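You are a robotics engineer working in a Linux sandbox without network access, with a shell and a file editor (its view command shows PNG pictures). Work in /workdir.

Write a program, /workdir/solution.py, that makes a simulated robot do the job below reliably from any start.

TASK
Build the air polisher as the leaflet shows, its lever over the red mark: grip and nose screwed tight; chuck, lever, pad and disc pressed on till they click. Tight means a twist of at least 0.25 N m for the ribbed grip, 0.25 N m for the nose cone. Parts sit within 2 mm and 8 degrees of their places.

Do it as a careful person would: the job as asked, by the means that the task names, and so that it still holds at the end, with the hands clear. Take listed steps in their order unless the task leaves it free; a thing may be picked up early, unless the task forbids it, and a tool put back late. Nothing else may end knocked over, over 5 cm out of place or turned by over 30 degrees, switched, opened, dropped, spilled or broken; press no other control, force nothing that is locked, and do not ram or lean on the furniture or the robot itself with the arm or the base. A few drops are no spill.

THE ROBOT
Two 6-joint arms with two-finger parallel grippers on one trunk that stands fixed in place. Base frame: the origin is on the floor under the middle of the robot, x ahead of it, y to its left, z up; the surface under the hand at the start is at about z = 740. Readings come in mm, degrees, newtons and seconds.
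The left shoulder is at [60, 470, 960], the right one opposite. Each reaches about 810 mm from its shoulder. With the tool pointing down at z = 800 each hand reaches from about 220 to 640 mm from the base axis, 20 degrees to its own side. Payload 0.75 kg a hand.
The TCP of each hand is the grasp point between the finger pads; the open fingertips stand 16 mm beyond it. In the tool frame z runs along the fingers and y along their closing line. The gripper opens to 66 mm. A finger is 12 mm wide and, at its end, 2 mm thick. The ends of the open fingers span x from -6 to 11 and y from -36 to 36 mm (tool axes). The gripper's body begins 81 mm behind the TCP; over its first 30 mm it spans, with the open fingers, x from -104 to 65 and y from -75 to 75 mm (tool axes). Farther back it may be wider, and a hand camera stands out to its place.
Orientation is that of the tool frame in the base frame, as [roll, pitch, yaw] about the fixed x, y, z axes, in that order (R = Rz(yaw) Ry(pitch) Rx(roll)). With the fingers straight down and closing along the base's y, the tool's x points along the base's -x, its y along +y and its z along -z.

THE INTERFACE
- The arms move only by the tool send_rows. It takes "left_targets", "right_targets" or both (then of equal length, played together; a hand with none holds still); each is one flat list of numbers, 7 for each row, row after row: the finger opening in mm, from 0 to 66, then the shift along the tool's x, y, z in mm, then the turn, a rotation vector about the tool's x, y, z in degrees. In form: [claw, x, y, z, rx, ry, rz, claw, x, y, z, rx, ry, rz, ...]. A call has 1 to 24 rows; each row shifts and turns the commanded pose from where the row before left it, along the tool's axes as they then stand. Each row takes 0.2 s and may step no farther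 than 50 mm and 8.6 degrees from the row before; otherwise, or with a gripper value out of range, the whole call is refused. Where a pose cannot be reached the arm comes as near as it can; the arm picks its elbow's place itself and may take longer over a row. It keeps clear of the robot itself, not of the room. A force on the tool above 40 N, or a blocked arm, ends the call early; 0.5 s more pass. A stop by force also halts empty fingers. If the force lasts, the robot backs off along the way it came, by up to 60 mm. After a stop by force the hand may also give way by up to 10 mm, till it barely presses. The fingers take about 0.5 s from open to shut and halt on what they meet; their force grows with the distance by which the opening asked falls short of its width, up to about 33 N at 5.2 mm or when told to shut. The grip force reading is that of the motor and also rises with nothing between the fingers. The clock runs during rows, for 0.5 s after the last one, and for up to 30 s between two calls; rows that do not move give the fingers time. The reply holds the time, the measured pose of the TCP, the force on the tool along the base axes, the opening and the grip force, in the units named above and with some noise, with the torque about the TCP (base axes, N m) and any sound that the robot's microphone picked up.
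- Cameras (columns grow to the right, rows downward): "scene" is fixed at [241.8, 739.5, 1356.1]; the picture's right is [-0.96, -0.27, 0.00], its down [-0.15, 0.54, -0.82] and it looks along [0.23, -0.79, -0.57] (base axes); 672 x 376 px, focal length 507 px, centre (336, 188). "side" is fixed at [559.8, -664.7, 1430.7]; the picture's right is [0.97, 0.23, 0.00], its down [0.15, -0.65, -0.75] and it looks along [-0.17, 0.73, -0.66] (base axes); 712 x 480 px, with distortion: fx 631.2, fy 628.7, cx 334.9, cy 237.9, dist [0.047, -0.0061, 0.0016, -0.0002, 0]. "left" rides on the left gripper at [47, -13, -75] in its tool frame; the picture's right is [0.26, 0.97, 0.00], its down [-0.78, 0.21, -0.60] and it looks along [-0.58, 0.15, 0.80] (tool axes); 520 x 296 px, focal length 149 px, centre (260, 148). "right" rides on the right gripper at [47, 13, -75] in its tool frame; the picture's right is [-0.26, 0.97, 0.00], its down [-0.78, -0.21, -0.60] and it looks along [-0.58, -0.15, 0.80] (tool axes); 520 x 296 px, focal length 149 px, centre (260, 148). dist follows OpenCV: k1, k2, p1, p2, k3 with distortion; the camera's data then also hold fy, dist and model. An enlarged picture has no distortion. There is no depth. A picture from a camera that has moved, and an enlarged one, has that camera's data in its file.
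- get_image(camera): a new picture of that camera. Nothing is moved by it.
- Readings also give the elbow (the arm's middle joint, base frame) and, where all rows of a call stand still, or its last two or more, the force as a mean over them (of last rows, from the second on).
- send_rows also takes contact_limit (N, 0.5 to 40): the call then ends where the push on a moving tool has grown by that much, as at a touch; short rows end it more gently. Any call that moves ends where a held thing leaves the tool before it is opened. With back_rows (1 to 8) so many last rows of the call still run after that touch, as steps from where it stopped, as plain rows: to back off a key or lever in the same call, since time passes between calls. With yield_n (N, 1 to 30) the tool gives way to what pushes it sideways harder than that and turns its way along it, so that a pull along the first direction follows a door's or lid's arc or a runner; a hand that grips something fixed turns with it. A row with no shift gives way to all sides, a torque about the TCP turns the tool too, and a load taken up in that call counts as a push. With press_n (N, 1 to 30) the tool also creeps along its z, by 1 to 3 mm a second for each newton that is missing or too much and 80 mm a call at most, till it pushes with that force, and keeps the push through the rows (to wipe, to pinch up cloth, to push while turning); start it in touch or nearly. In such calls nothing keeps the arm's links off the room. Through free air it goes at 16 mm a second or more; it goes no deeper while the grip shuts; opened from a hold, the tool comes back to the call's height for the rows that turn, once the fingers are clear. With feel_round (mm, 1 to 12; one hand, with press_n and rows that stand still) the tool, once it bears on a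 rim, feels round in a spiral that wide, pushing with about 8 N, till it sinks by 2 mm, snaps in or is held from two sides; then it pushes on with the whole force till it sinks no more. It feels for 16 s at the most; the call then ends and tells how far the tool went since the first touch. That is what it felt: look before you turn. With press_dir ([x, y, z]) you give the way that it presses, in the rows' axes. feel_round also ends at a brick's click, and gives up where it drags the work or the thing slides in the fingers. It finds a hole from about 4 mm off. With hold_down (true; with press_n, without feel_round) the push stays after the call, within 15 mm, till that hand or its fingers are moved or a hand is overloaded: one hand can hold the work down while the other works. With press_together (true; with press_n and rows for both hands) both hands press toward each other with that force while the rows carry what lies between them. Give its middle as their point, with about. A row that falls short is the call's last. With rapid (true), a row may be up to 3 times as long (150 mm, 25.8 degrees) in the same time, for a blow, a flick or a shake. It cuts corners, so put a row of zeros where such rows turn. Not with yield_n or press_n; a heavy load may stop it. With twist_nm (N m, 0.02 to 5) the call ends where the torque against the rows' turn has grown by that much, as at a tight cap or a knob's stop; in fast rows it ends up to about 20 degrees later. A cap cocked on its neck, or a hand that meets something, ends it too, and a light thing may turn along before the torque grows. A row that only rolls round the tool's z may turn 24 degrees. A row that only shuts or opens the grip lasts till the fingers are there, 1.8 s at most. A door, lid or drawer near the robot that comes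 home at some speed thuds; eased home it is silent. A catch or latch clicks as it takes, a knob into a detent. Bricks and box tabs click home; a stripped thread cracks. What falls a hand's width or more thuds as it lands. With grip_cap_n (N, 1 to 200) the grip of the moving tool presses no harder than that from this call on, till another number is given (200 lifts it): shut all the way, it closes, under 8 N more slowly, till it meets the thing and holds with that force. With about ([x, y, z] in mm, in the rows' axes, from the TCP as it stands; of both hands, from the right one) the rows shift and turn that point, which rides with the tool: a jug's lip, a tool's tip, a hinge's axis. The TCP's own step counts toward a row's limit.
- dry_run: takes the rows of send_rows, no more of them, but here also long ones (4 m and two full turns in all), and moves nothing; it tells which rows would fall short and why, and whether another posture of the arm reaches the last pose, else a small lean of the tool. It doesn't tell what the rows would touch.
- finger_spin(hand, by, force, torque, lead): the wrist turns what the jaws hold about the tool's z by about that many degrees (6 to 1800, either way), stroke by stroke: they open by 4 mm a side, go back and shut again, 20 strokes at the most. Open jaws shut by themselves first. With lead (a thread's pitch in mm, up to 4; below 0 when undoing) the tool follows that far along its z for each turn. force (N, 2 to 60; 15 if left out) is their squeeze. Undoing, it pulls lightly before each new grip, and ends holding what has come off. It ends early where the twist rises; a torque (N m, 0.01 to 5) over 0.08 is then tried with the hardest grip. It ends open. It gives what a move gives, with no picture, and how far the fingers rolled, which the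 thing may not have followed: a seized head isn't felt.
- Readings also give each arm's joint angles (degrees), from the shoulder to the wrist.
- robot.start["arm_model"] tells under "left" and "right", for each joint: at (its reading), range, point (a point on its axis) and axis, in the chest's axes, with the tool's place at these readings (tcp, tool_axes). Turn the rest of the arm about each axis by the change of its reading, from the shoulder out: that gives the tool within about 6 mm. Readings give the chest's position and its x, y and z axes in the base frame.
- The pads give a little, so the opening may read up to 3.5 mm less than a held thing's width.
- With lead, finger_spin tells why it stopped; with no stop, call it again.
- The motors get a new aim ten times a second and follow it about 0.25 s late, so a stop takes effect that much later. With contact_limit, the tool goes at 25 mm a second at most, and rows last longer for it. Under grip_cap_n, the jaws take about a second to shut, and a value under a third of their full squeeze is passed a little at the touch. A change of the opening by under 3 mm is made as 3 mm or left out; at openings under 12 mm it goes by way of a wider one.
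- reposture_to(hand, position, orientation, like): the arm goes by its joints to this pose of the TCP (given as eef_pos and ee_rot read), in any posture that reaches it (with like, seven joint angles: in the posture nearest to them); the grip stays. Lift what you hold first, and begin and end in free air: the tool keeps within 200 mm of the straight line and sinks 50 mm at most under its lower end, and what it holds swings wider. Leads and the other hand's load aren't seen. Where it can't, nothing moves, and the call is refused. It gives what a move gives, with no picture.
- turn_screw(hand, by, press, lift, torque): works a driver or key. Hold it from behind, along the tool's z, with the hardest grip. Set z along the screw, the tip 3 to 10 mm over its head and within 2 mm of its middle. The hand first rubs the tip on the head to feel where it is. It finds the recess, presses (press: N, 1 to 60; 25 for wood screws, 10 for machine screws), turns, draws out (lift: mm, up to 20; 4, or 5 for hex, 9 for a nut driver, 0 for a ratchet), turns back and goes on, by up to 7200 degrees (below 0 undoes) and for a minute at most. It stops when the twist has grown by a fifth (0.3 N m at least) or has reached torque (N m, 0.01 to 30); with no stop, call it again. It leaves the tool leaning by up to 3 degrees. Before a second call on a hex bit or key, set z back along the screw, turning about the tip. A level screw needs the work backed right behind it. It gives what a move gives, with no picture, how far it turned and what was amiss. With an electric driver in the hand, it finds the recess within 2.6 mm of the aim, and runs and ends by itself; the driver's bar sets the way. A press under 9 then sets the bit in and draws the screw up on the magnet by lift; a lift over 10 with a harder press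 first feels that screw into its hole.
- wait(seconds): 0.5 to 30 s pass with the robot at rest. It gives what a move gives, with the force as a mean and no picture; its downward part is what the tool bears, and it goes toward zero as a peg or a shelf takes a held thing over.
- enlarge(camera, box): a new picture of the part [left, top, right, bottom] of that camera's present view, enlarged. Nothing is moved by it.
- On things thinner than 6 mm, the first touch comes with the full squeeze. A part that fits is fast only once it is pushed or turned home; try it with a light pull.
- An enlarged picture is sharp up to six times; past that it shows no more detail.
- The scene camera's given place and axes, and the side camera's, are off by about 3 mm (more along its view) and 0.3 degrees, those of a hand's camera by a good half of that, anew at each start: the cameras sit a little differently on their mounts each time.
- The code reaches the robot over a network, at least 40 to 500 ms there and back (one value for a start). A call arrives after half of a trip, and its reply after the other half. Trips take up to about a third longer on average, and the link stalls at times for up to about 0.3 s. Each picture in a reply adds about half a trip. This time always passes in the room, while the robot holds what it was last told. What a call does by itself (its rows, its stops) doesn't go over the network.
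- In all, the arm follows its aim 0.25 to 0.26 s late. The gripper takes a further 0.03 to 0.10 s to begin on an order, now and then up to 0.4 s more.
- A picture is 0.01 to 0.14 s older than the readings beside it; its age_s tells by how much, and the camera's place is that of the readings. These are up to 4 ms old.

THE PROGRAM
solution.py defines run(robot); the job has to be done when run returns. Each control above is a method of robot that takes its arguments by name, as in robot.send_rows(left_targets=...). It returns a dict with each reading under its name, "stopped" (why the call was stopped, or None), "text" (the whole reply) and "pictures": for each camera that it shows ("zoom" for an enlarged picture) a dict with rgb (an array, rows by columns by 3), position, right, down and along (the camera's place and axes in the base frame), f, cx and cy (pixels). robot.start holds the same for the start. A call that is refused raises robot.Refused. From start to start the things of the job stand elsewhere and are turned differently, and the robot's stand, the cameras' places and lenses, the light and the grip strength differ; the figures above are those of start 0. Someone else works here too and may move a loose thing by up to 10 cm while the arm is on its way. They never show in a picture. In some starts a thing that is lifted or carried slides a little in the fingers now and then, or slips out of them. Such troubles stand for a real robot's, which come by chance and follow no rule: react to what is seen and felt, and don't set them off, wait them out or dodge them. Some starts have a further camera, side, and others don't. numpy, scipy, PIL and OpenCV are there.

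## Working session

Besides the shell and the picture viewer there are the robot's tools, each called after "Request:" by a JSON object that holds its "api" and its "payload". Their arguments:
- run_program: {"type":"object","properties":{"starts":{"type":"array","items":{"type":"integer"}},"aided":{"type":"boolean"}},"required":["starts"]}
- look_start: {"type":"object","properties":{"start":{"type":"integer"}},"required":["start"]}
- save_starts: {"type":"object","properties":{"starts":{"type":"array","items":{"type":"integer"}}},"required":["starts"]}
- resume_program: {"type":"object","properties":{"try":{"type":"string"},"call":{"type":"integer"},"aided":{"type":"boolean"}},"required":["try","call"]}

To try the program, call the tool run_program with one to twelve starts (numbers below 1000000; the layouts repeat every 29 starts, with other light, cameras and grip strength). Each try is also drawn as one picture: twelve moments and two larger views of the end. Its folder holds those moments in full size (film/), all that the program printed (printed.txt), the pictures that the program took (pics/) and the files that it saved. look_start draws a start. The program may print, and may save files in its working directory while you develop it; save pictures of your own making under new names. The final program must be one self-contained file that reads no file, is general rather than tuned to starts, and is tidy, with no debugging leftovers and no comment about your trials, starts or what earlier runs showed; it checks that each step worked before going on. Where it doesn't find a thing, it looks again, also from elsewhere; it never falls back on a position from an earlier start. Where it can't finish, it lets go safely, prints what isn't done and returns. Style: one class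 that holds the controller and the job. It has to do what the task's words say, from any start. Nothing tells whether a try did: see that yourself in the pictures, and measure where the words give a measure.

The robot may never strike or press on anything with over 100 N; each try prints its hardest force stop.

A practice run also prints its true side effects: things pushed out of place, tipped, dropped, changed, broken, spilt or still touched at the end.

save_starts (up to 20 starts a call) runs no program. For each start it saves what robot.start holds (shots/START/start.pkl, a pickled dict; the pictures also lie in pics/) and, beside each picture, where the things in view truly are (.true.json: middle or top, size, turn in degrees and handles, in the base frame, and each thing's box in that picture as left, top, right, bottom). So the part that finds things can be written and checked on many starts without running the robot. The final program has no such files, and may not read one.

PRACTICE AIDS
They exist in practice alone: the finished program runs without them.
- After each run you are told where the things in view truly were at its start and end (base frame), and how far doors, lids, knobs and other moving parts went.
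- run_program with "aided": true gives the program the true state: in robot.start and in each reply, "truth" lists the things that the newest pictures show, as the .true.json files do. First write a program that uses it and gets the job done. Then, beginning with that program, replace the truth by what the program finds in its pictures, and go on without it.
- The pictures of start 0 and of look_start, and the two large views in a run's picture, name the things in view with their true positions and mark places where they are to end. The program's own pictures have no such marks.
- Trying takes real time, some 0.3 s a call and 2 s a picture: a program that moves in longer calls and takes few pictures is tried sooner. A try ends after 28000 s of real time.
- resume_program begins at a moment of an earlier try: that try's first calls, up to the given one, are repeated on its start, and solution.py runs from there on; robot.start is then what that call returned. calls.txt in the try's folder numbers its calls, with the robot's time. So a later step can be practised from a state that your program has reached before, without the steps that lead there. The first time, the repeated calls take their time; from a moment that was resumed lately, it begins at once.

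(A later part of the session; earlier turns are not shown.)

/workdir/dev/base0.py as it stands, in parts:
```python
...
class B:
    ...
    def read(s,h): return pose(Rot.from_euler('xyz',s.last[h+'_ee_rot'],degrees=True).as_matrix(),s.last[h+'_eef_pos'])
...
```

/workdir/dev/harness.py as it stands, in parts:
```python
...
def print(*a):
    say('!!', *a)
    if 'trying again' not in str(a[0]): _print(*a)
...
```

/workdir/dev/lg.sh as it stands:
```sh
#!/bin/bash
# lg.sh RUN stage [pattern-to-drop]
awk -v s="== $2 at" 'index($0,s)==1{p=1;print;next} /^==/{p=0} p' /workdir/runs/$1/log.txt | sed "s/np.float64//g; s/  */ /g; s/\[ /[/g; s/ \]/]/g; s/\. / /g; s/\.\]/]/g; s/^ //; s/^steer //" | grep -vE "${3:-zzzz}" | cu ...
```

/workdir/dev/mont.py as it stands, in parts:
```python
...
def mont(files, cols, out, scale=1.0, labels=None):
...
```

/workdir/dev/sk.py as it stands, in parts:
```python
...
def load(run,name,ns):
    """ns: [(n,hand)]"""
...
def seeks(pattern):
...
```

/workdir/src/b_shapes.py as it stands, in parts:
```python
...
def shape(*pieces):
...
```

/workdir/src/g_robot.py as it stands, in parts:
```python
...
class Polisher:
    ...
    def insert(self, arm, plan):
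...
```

View /workdir/dev/m1.png

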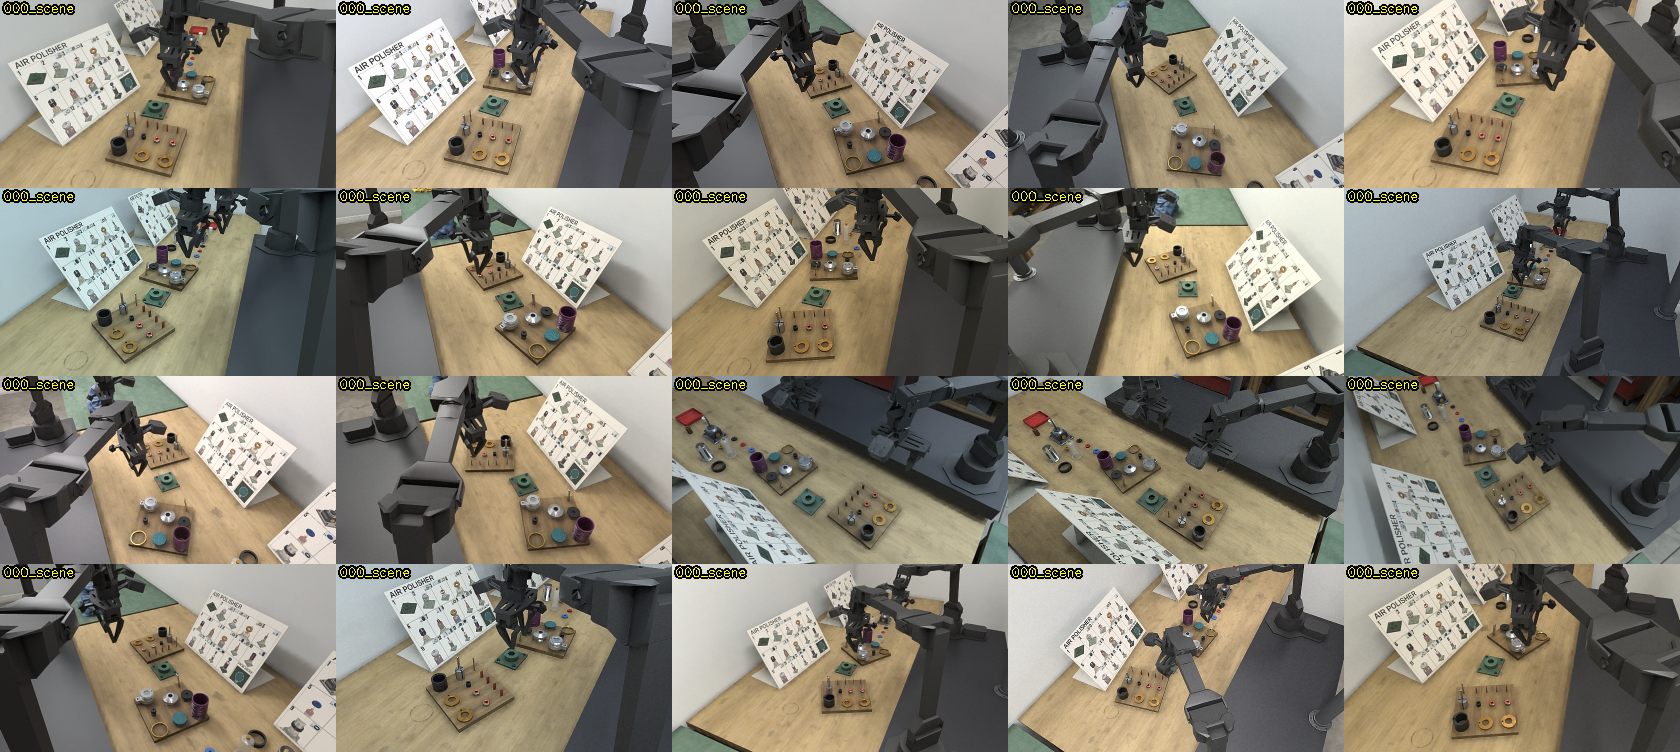

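```bash
cd /workdir; for s in 11 14 17 4 12; do echo "#### $s"; dev/lg.sh 036_start$s "drop pin" '^settle|^#[0-9]+ [lr] |^fit|^guess|^refit|^travel' 150 | head -24; done
```

```text
#### 11
== drop pin at call 12
hold left cost 1.3 lean 30 az -10 world-lean 30 at [0 0 48] spot [2.5 0 7] room 20 1s
grip #23 l 0.0 3.4
grip #31 l 15.6 15.6
grip #32 l 0.0 0.0
grip #34 l 16.0 15.9
grip #36 l 66.0 65.8
SEEK pin [573 56 836]
FOUND [666.8 14.6 778.9] tilt 43 40s
hold left SKEW cost 0.4 lean 10 az 118 world-lean 50 at [0 0 60] spot [3.5 0 12.5] room 40 2s
!! pin: the pin is not where it was seen; trying again
grip #67 l 45 44.8
grip #69 l 66.0 65.8
SEEK pin [668 13 779]
FOUND [705.4 -26.3 789.2] tilt 31 27s
!! pin: the pin is out of reach; trying again
SEEK pin [705 -26 789]
FOUND [710.9 -27.3 793.8] tilt 31 27s
!! pin: the pin is out of reach; trying again
SEEK pin [711 -27 794]
FOUND [712.3 -105.1 778.4] tilt 32 25s
!! pin: the pin is out of reach; trying again
SEEK pin [712 -105 778]
FOUND [710.5 -103.5 778.5] tilt 31 31s
#### 14
== drop pin at call 117
hold left cost 1.4 lean 30 az -20 world-lean 30 at [0 0 48] spot [2.5 0 7] room 20 1s
grip #125 l 0.0 3.6
grip #133 l 15.6 15.5
grip #134 l 0.0 0.0
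grip #136 l 16.0 16.0
grip #138 l 66.0 65.9
SEEK pin [573 76 834]
FOUND [522.7 63.7 738.8] tilt 89 36s
!! pin: the pin is out of reach; trying again
SEEK pin [523 64 739]
FOUND [522.5 64.1 738.6] tilt 90 32s
!! pin: the pin is out of reach; trying again
SEEK pin [522 64 739]
!! pin: a place is out of the left arm's reach; trying again
SEEK pin [522 64 739]
!! pin: a place is out of the left arm's reach; trying again
SEEK pin [522 64 739]
!! pin: a place is out of the left arm's reach; trying again
RESULT pin:FAIL5
#### 17
== drop pin at call 324
hold left cost 1.2 lean 30 az -60 world-lean 30 at [0 0 48] spot [2.5 0 7] room 20 1s
grip #335 l 0.0 3.6
grip #343 l 15.2 15.5
grip #344 l 0.0 0.0
grip #346 l 16.0 15.8
grip #348 l 66.0 65.9
SEEK pin [596 65 839]
FOUND [700.3 19.6 777.7] tilt 43 34s
!! pin: the pin is out of reach; trying again
SEEK pin [700 20 778]
FOUND [736.8 -28.6 775.4] tilt 31 35s
!! pin: the pin is out of reach; trying again
SEEK pin [737 -29 775]
FOUND [746.5 -29.2 782.9] tilt 30 33s
!! pin: the pin is out of reach; trying again
SEEK pin [746 -29 783]
FOUND [746.8 -29.3 790.6] tilt 30 30s
!! pin: the pin is out of reach; trying again
SEEK pin [747 -29 791]
FOUND [739.1 -106 781.5] tilt 31 38s
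!! pin: the pin is out of reach; trying again
RESULT pin:FAIL5
#### 4
== drop pin at call 120
hold left cost 1.0 lean 35 az -40 world-lean 35 at [0 0 48] spot [2.5 0 7] room 20 1s
grip #133 l 0.0 3.4
#137 heard: thud
grip #137 l 15.4 15.4
grip #138 l 0.0 0.0
grip #140 l 16.0 16.1
grip #142 l 66.0 66.0
SEEK pin [628 136 897]
!! pin: a place is out of the left arm's reach; trying again
SEEK pin [628 136 897]
!! pin: a place is out of the left arm's reach; trying again
SEEK pin [628 136 897]
FOUND [744.7 187.5 785.8] tilt 41 45s
hold left PASS cost 3.4 lean 90 az -34 world-lean 50 at [0 0 18] spot [3.5 0 12.5] room 20 5s
grip #240 l 0.0 0.0
!! pin: the pin is not well in the jaws; trying again
grip #243 l 16.0 16.1
grip #245 l 66.0 66.0
SEEK pin [744 172 786]
!! pin: a place is out of the left arm's reach; trying again
SEEK pin [744 172 786]
!! pin: a place is out of the left arm's reach; trying again
RESULT pin:FAIL5
#### 12
== drop pin at call 352
hold left cost 1.5 lean 25 az -20 world-lean 25 at [0 0 48] spot [2.5 0 7] room 20 1s
grip #362 l 0.0 3.5
#370 heard: thud
grip #370 l 15.5 15.7
grip #371 l 0.0 0.0
grip #373 l 16.0 16.0
grip #375 l 66.0 65.6
SEEK pin [590 65 837]
!! pin: a place is out of the left arm's reach; trying again
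SEEK pin [590 65 837]
!! pin: a place is out of the left arm's reach; trying again
SEEK pin [590 65 837]
!! pin: a place is out of the left arm's reach; trying again
SEEK pin [590 65 837]
!! pin: a place is out of the left arm's reach; trying again
SEEK pin [590 65 837]
!! pin: a place is out of the left arm's reach; trying again
RESULT pin:FAIL5
```

```bash
cd /workdir; for s in 8 11 12 17; do echo "#### $s"; dev/lg.sh 036_start$s "drop lever" '^settle|^#[0-9]+ [lr] |^fit|^guess|^refit|^travel' 150 | head -44; done
```

```text
#### 8
== drop lever at call 273
hold right cost 2.9 lean 25 az 0 world-lean 25 at [-3 0 35] spot [2.5 0 7] room 20 0s
grip #285 r 0.0 11.7
grip #292 r 23.7 23.8
grip #293 r 0.0 0.0
grip #295 r 16.0 16.0
grip #297 r 66.0 65.9
SEEK lever [600 -79 840]
FOUND [724 -17.6 737.4] tilt 80 47s
!! lever: the lever is out of reach; trying again
SEEK lever [724 -18 737]
FOUND [719.1 75 741] tilt 83 46s
!! lever: the lever is out of reach; trying again
SEEK lever [719 75 741]
FOUND [696.7 152.8 756.5] tilt 95 52s
hold left SKEW cost 14.9 lean 127 az 99 world-lean 50 at [0 0 8] spot [3.5 0 12.5] room 40 1s
grip #373 l 0.0 0.0
!! lever: the lever is not well in the jaws; trying again
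grip #376 l 16.0 16.0
grip #378 l 66.0 65.9
SEEK lever [694 153 756]
FOUND [717.4 127.6 738.7] tilt 98 47s
!! lever: the lever is out of reach; trying again
SEEK lever [717 128 739]
FOUND [714.1 125.4 743] tilt 97 46s
!! lever: the lever is out of reach; trying again
RESULT lever:FAIL5
#### 11
== drop lever at call 255
hold right cost 5.1 lean 30 az 0 world-lean 30 at [-3 0 35] spot [2.5 0 7] room 20 0s
grip #265 r 0.0 11.8
grip #269 r 23.8 23.8
grip #270 r 0.0 0.0
grip #272 r 16.0 15.9
grip #274 r 66.0 66.0
SEEK lever [617 -150 879]
FOUND [690.5 -82.8 742.9] tilt 101 54s
!! lever: the lever is out of reach; trying again
SEEK lever [690 -83 743]
FOUND [705.2 -26.3 772.9] tilt 28 44s
!! lever: the lever is out of reach; trying again
SEEK lever [705 -26 773]
FOUND [705.1 -26.5 773.3] tilt 27 40s
!! lever: the lever is out of reach; trying again
SEEK lever [705 -27 773]
FOUND [706.4 -108.9 787.2] tilt 40 40s
hold right SKEW cost 1.3 lean 89 az 9 world-lean 50 at [0 0 8] spot [3.5 0 12.5] room 40 1s
grip #381 r 0.0 0.0
!! lever: the lever is not well in the jaws; trying again
grip #384 r 16.0 15.9
grip #386 r 66.0 66.0
SEEK lever [700 -108 788]
FOUND [668.8 -3.2 797.4] tilt 20 56s
!! lever: the lever is out of reach; trying again
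RESULT lever:FAIL5
#### 12
== drop lever at call 131
hold right cost 3.7 lean 25 az 0 world-lean 25 at [-3 0 35] spot [2.5 0 7] room 20 0s
grip #146 r 0.0 11.8
grip #153 r 23.8 23.7
grip #154 r 0.0 0.0
grip #156 r 16.0 16.0
grip #158 r 66.0 65.9
SEEK lever [583 -77 836]
FOUND [621.6 -148.3 800.9] tilt 23 45s
hold right PASS cost 6.6 lean 60 az -105 world-lean 43 at [0 0 8] spot [2.5 0 7] room 20 2s
grip #193 r 0.0 0.0
!! lever: the lever is not well in the jaws; trying again
grip #196 r 16.0 16.0
grip #198 r 66.0 65.6
SEEK lever [627 -158 801]
FOUND [635.3 -153 795.1] tilt 22 47s
hold right PASS cost 3.6 lean 45 az 180 world-lean 28 at [0 0 8] spot [3.5 0 12.5] room 20 4s
!! lever: the jaws do not get round the lever; trying again
grip #234 r 32 31.7
grip #236 r 66.0 65.6
SEEK lever [635 -160 795]
FOUND [639.9 -152.8 795.3] tilt 24 50s
hold right PASS cost 6.4 lean 60 az 165 world-lean 38 at [0 0 8] spot [2.5 0 7] room 20 3s
grip #273 r 0.0 0.0
!! lever: the lever is not well in the jaws; trying again
grip #276 r 16.0 16.0
grip #278 r 66.0 65.9
SEEK lever [642 -161 795]
FOUND [635.6 -236.9 766.9] tilt 22 55s
hold right PASS cost 0.9 lean 45 az 180 world-lean 25 at [0 0 8] spot [4.2 0 10.8] room 20 3s
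grip #311 r 0.0 0.0
!! lever: the lever is not well in the jaws; trying again
grip #314 r 16.0 16.0
grip #316 r 66.0 65.9
SEEK lever [630 -234 767]
FOUND [659.3 -147.2 773.8] tilt 27 58s
hold right PASS cost 4.6 lean 75 az 105 world-lean 48 at [0 0 8] spot [2.5 0 7] room 20 1s
grip #352 r 0.0 0.0
!! lever: the lever is not well in the jaws; trying again
RESULT lever:FAIL5
#### 17
== drop lever at call 122
hold right cost 4.3 lean 25 az 0 world-lean 25 at [-3 0 35] spot [2.5 0 7] room 20 0s
grip #132 r 0.0 11.9
#136 heard: thud
grip #136 r 23.9 23.8
grip #137 r 0.0 0.0
grip #139 r 16.0 15.8
grip #141 r 66.0 65.9
SEEK lever [571 -167 889]
FOUND [678.9 -129.3 783.6] tilt 37 51s
hold right PASS cost 3.8 lean 75 az 0 world-lean 42 at [0 0 8] spot [2.5 0 7] room 20 1s
!! lever: the jaws do not get round the lever; trying again
grip #183 r 32 32.0
grip #185 r 66.0 65.9
SEEK lever [677 -130 784]
FOUND [700.1 -52.9 783.4] tilt 23 54s
!! lever: the lever is out of reach; trying again
SEEK lever [700 -53 783]
FOUND [666 -81.5 759.8] tilt 98 45s
hold right PASS cost 40.6 lean 75 az 0 world-lean 37 at [-7.5 0 61] spot [2.6 0 7.1] room 20 5s
grip #246 r 0.0 0.0
!! lever: the lever is not well in the jaws; trying again
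grip #249 r 16.0 15.8
grip #251 r 66.0 65.9
SEEK lever [669 -84 760]
FOUND [704.7 -136.2 772.6] tilt 54 54s
hold right PASS cost 13.3 lean 90 az 15 world-lean 46 at [0 0 8] spot [3.5 0 12.5] room 20 1s
grip #284 r 0.0 0.0
!! lever: the lever is not well in the jaws; trying again
grip #287 r 16.0 15.8
grip #289 r 66.0 65.9
SEEK lever [695 -129 773]
FOUND [702.6 -112.9 766.2] tilt 26 50s
hold right SKEW cost 3.9 lean 68 az 144 world-lean 50 at [-3 0 35] spot [3.5 0 12.5] room 40 4s
grip #324 r 0.0 0.0
!! lever: the lever is not well in the jaws; trying again
RESULT lever:FAIL5
```

```bash
cd /workdir; cat > /tmp/pm.py <<'E'
exec(open('/workdir/dev/sk.py').read())
sys.path.insert(0,'dev'); from mont import mont
def paper_in(view):
    """Where a view shows a leaflet: in the large patches, paler than wood, that reach its border."""
    red, _, blue = cv2.split(cv2.blur(np.float32(view.rgb), (3, 3)))
    wood = blue < 0.72 * red
    pale = np.uint8(~wood & (blue > 1.4 * np.median(np.append(blue[wood], 90))))
    mask = np.zeros_like(pale)
    for outline in cv2.findContours(cv2.morphologyEx(pale, cv2.MORPH_OPEN, np.ones((7, 7))), cv2.RETR_EXTERNAL, cv2.CHAIN_APPROX_SIMPLE)[0]:
        if cv2.contourArea(outline) > 300 and (outline.min() == 0 or (outline.max(axis=0) == view.size - 1).any()):
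            cv2.fillConvexPoly(mask, cv2.convexHull(outline), 1)
    return cv2.dilate(mask, np.ones((11, 11)))
rng=np.random.default_rng(int(sys.argv[1])); items=[]
for run,name,c,ns,res in seeks('03[3-6]*'):
    for n,h in ns: items.append((run,n))
    items.append((run,ns[0][0]+2)); items.append((run,ns[0][0]+3))
print(len(items)); ims=[];labs=[]
for i in rng.permutation(len(items))[:42]:
    run,n=items[i]
    try: d=pickle.load(open('runs/%s/ov/%04d.pkl'%(run,n),'rb'))
    except Exception: continue
    v=SimpleNamespace(rgb=d['rgb'],size=np.array(d['rgb'].shape[1::-1])); m=paper_in(v)>0
    im=np.ascontiguousarray(d['rgb'][...,::-1]).copy(); im[m]=im[m]*np.array([1,.45,1]); ims.append(im); labs.append('%s %d'%(run,n))
mont(ims,6,'dev/m1.png',0.6,labs)
E
python /tmp/pm.py 0
```

```text
520
```

View /workdir/dev/m1.png

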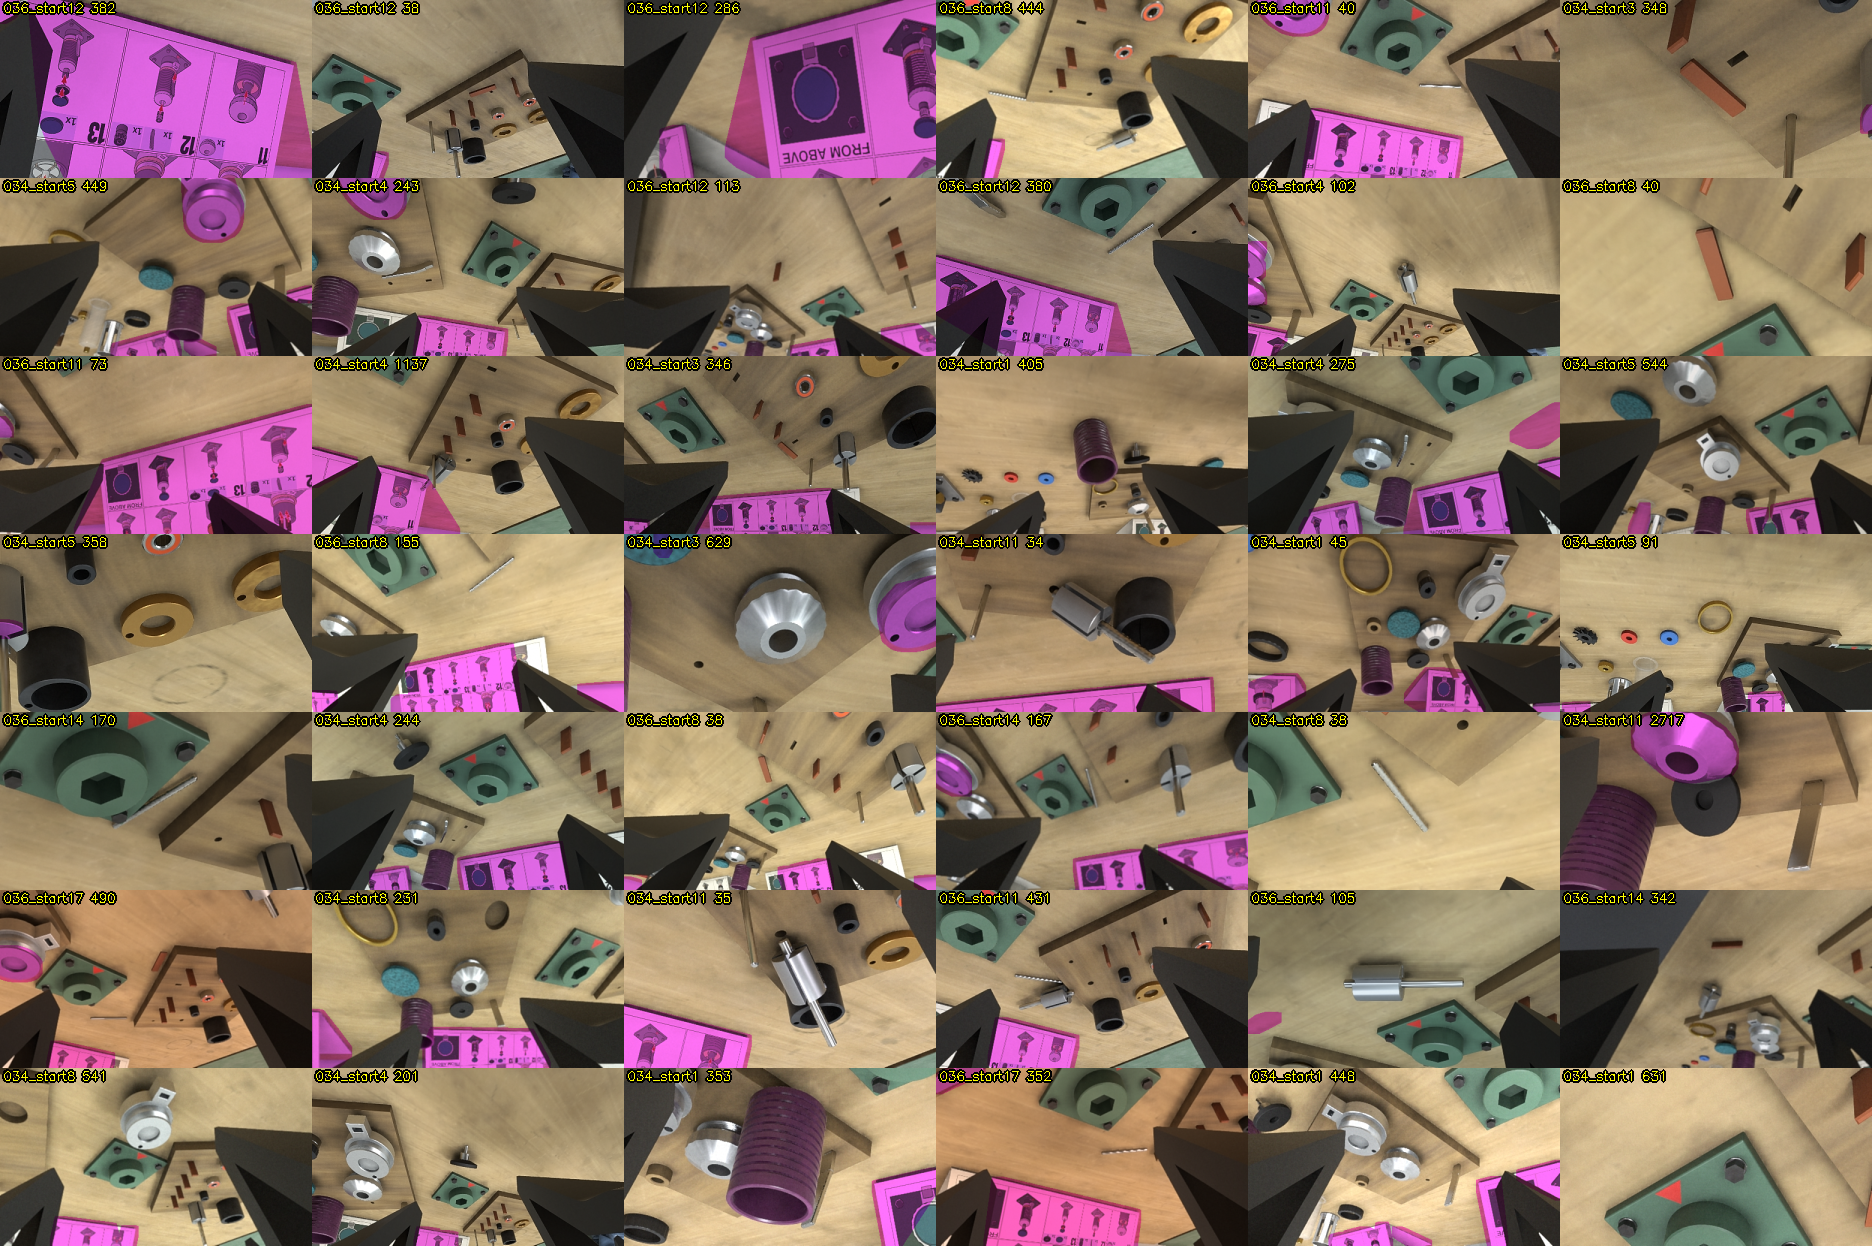

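```bash
cd /workdir; cat dev/ed.py; dev/lg.sh 036_start17 "drop vane 2" '^#[0-9]+ [lr] |^fit|^guess|^travel' 150 | head -90
```

```text
def edit(p,*pairs):
    p='/workdir/src/'+p if '/' not in p else p
    s=open(p).read()
    for a,b in pairs:
        assert s.count(a)==1,(s.count(a),a)
        s=s.replace(a,b)
    open(p,'w').write(s)
== drop vane 2 at call 464
hold left cost 4.2 lean 30 az 0 world-lean 30 at [-3.4 0 36] spot [3.5 0 12.5] room 20 0s
refit vane 2 #467L n=37 0.48 
refit vane 2 #469L n=86 0.55 
settle 2 calls [-0.87 0.26 -0.84]
settle 2 calls [0.74 -0.03 0.49]
grip #474 l 0.0 1.8
#481 heard: thud, thud
grip #481 l 13.8 13.7
grip #482 l 0.0 0.0
grip #484 l 16.0 15.8
grip #486 l 66.0 65.9
SEEK vane 2 [430 84 852]
refit left board+22 #489L n=776 0.47 
refit left board+22 #490R n=849 0.54 
FOUND [404.8 66.7 741.7] tilt 90 29s
hold right SKEW cost 16.3 lean 64 az -113 world-lean 36 at [-3.4 0 36] spot [5 0 14.5] room 40 1s
refit vane 2 #515R n=56 0.58 
refit vane 2 #517R n=114 0.55 
!! vane 2: something holds the right hand back; trying again
grip #522 r 49.2 49.0
grip #524 r 66.0 65.9
SEEK vane 2 [405 67 742]
refit left board+22 #530L n=873 0.27 ('kept0', [102, 90]) 
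refit left board+22 #531R n=913 0.41 
FOUND [405.3 66.2 741] tilt 90 26s
hold right SKEW cost 21.5 lean 62 az -131 world-lean 50 at [-3.4 0 36] spot [5.8 0 14.5] room 40 0s
refit vane 2 #553R n=54 0.58 
refit vane 2 #555R n=105 0.59 
settle 1 calls [0.1 0.49 -0.13]
settle 8 calls [0.28 0.57 1.97]
grip #565 r 0.0 0.0
!! vane 2: the vane 2 is not well in the jaws; trying again
grip #568 r 16.0 15.8
grip #570 r 66.0 65.9
SEEK vane 2 [405 67 741]
refit left board+22 #576L n=771 0.26 ('kept0', [88, 57]) 
refit left board+22 #577R n=920 0.39 
FOUND [479.1 169.2 771.9] tilt 1 31s
hold left cost 4.8 lean 30 az 0 world-lean 30 at [-3.4 0 36] spot [3.5 0 12.5] room 20 0s
refit vane 2 #597L n=46 0.25 ('WIDE', [0, 2]) 
refit vane 2 #599L n=102 0.32 
settle 2 calls [-0.83 0.33 -1.32]
settle 2 calls [0.01 0.04 -0.72]
grip #604 l 0.0 0.0
!! vane 2: the vane 2 is not well in the jaws; trying again
grip #607 l 16.0 15.8
grip #609 l 66.0 65.9
SEEK vane 2 [482 173 772]
refit left board+22 #614L n=760 0.35 ('WIDE', [-6, 119]) 
refit left board+22 #615R n=898 0.39 ('WIDE', [44, 183]) 
!! vane 2: a place is out of the left arm's reach; trying again
SEEK vane 2 [482 173 772]
refit left board+22 #638L n=761 0.34 
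refit left board+22 #639R n=907 0.40 ('WIDE', [56, 191]) 
FOUND [556.1 89.8 740.1] tilt 90 25s
!! vane 2: the vane 2 is out of reach; trying again
RESULT vane 2:FAIL5
!! rotor:okP1 lever:FAIL5 pin:FAIL5 vane 2:FAIL5
!! done ['survey'] calls 656 real 1250
```

```bash
cd /workdir; dev/lg.sh 036_start4 "drop lever" '^#[0-9]+ [lr] |^fit|^guess' 190 | head -70 | tail -52;  dev/lg.sh 036_start14 "drop lever" '^#[0-9]+ [lr] |^fit|^guess' 190 | head -60 | tail -44
```

```text
settle 1 calls [0.44 -0.32 -0]
grip #410 r 0.0 11.8
grip #414 r 23.8 23.8
grip #415 r 0.0 0.0
grip #417 r 16.0 16.1
grip #419 r 66.0 66.0
SEEK lever [571 -104 865]
travel #420 r [494 -159 923] off [2 1 -0] q [38 22 91 -4 40 0]
travel #421 l [432 53 923] off [-0 1 -1] q [49 26 84 -3 45 0]
refit left board+21 #422R n=913 0.54 
refit left board+21 #423L n=750 0.53 
travel #444 l [300 210 980] off [0 -1 -0] q [58 -9 120 -26 57 59]
FOUND [540.9 -119 759.6] tilt 100 56s
hold right PASS cost 1.7 lean 75 az 0 world-lean 25 at [0 0 8] spot [5.8 0 14.1] room 20 1s
travel #446 r [555 -105 810] off [0 1 -1] q [39 48 68 -5 40 -5]
refit lever #447R n=66 0.71 
refit lever #449R n=111 0.69 
settle 1 calls [0.36 0.11 0.32]
settle 1 calls [-0.12 -0.12 0.83]
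grip #452 r 0.0 11.8
PASS ON
refit lever #454R n=124 0.55 
SLID [0.4 -0.34 0.86] [-1.27 -3.41 -1.46]
travel #457 r [315 34 1034] off [0 2 -7] q [85 48 52 -81 96 -79]
travel #459 l [321 35 1135] off [1 -0 -1] q [69 19 55 -27 91 51]
refit lever #460R n=113 0.71 #461L n=72 0.43 
SLID [0.26 0.32 -1.13] [4.05 2.11 0.76]
refit lever #463L n=113 0.54 
settle 1 calls [-0.6 0.09 0.18]
settle 1 calls [-0.19 -0.23 -0.15]
grip #466 l 0.0 11.8
grip #468 r 32 31.8
#470 stopped in row 21 (left hand): the force on the tool passed its limit at 40 N (the readings are from after the stop) (hand on the other arm); the commanded pose is now the measured one
!! lever: stopped in row 21 (left hand): the force on the tool passed its limit at 40 N (the readings are from after the stop) (hand on the other arm); the commanded pose is now the measured
travel #473 r [308 -240 980] off [-0 1 -0] q [55 -12 123 -25 53 53]
travel #474 l [375 67 968] off [-1 5 1] q [52 13 96 -3 45 -0]
refit lever #475L n=89 0.34 #476R n=59 0.29 ('kept0', [25, 25, 14, 18]) 
HELD [-0.59 -0.3 -0.6] [-0.96 1.48 0.03]
RESULT lever:ok2
travel #478 l [320 60 833] off [1 2 1] q [59 25 103 -7 36 10]
grip #482 l 27.8 27.8
grip #484 l 66.0 65.8
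SEEK lever [318 62 781]
travel #485 r [300 -210 980] off [-2 1 1] q [60 -9 120 -27 55 60]
travel #486 l [264 147 923] off [4 1 1] q [58 -4 127 -3 33 -0]
travel #487 r [230 -119 923] off [1 1 -0] q [67 -2 125 -6 29 2]
refit left board+21 #488L n=769 0.50 
refit left board+21 #489R n=527 0.53 
travel #506 r [300 -210 980] off [0 0 1] q [60 -9 120 -27 55 59]
FOUND [331.9 40.6 741.8] tilt 84 34s
!! rotor:okP1 pin:FAIL5 vane 2:okP1 lever:ok2
!! done ['survey'] calls 506 real 1068
refit left board+21 #380R n=650 0.52 
refit left board+21 #381L n=617 0.45 
travel #400 l [300 210 980] off [-0 -0 -1] q [58 -9 120 -21 54 60]
FOUND [532.8 -91.3 755.2] tilt 100 54s
hold right PASS cost 0.6 lean 120 az 180 world-lean 21 at [0 0 8] spot [4.6 0 12.7] room 20 3s
travel #402 r [516 -101 815] off [-0 1 1] q [41 44 72 -11 47 10]
refit lever #403R n=85 0.43 
refit lever #405R n=100 0.42 
settle 1 calls [-0.46 0.87 -0.08]
settle 4 calls [-0.85 0.74 -0.17]
grip #411 r 0.0 11.9
PASS ON
refit lever #413R n=40 0.20 ('kept0', [1, 0]) X
!! lever: the lever is not to be seen in the jaws; trying again
PASS ON
refit lever #416R n=40 0.20 ('kept0', [2, 0]) X
!! lever: the lever is not to be seen in the jaws; trying again
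PASS ON
refit lever #419R n=40 0.19 ('kept0', [1, 0]) X
!! lever: the lever is not to be seen in the jaws; trying again
travel #424 r [320 0 786] off [-1 0 1] q [61 38 89 -0 35 -3]
grip #428 r 27.9 27.9
grip #430 r 66.0 65.9
SEEK lever [328 16 755]
travel #432 r [300 -210 980] off [0 0 -1] q [57 -9 120 -23 56 56]
travel #433 l [276 104 923] off [1 1 1] q [60 3 119 1 30 1]
travel #434 r [213 -193 923] off [-1 -0 -1] q [61 -16 140 0 31 -3]
refit left board+21 #435L n=960 0.43 
refit left board+21 #436R n=1084 0.53 
travel #453 r [300 -210 980] off [0 0 -0] q [57 -9 120 -23 57 57]
FOUND [330.9 16.9 741.4] tilt 84 54s
hold right PASS cost 2.6 lean 60 az 180 world-lean 24 at [0 0 8] spot [5.8 0 14.5] room 20 2s
travel #454 l [310 252 980] off [-1 -0 -1] q [51 -15 126 -19 51 52]
travel #456 r [340 35 793] off [-0 -1 -1] q [62 43 80 -10 37 6]
refit lever #457R n=89 0.64 
refit lever #459R n=148 0.71 
settle 1 calls [0.36 1.02 1.23]
settle 4 calls [0.05 0.83 1.19]
grip #465 r 0.0 11.9
PASS ON
travel #467 l [300 210 980] off [-1 0 -0] q [58 -10 120 -21 54 60]
refit lever #468R n=116 0.60 
SLID [0.3 -0.01 1.53] [-0.01 -6.68 -0.01]
travel #471 r [339 -66 1038] off [2 -1 -2] q [33 22 89 69 82 70]
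```

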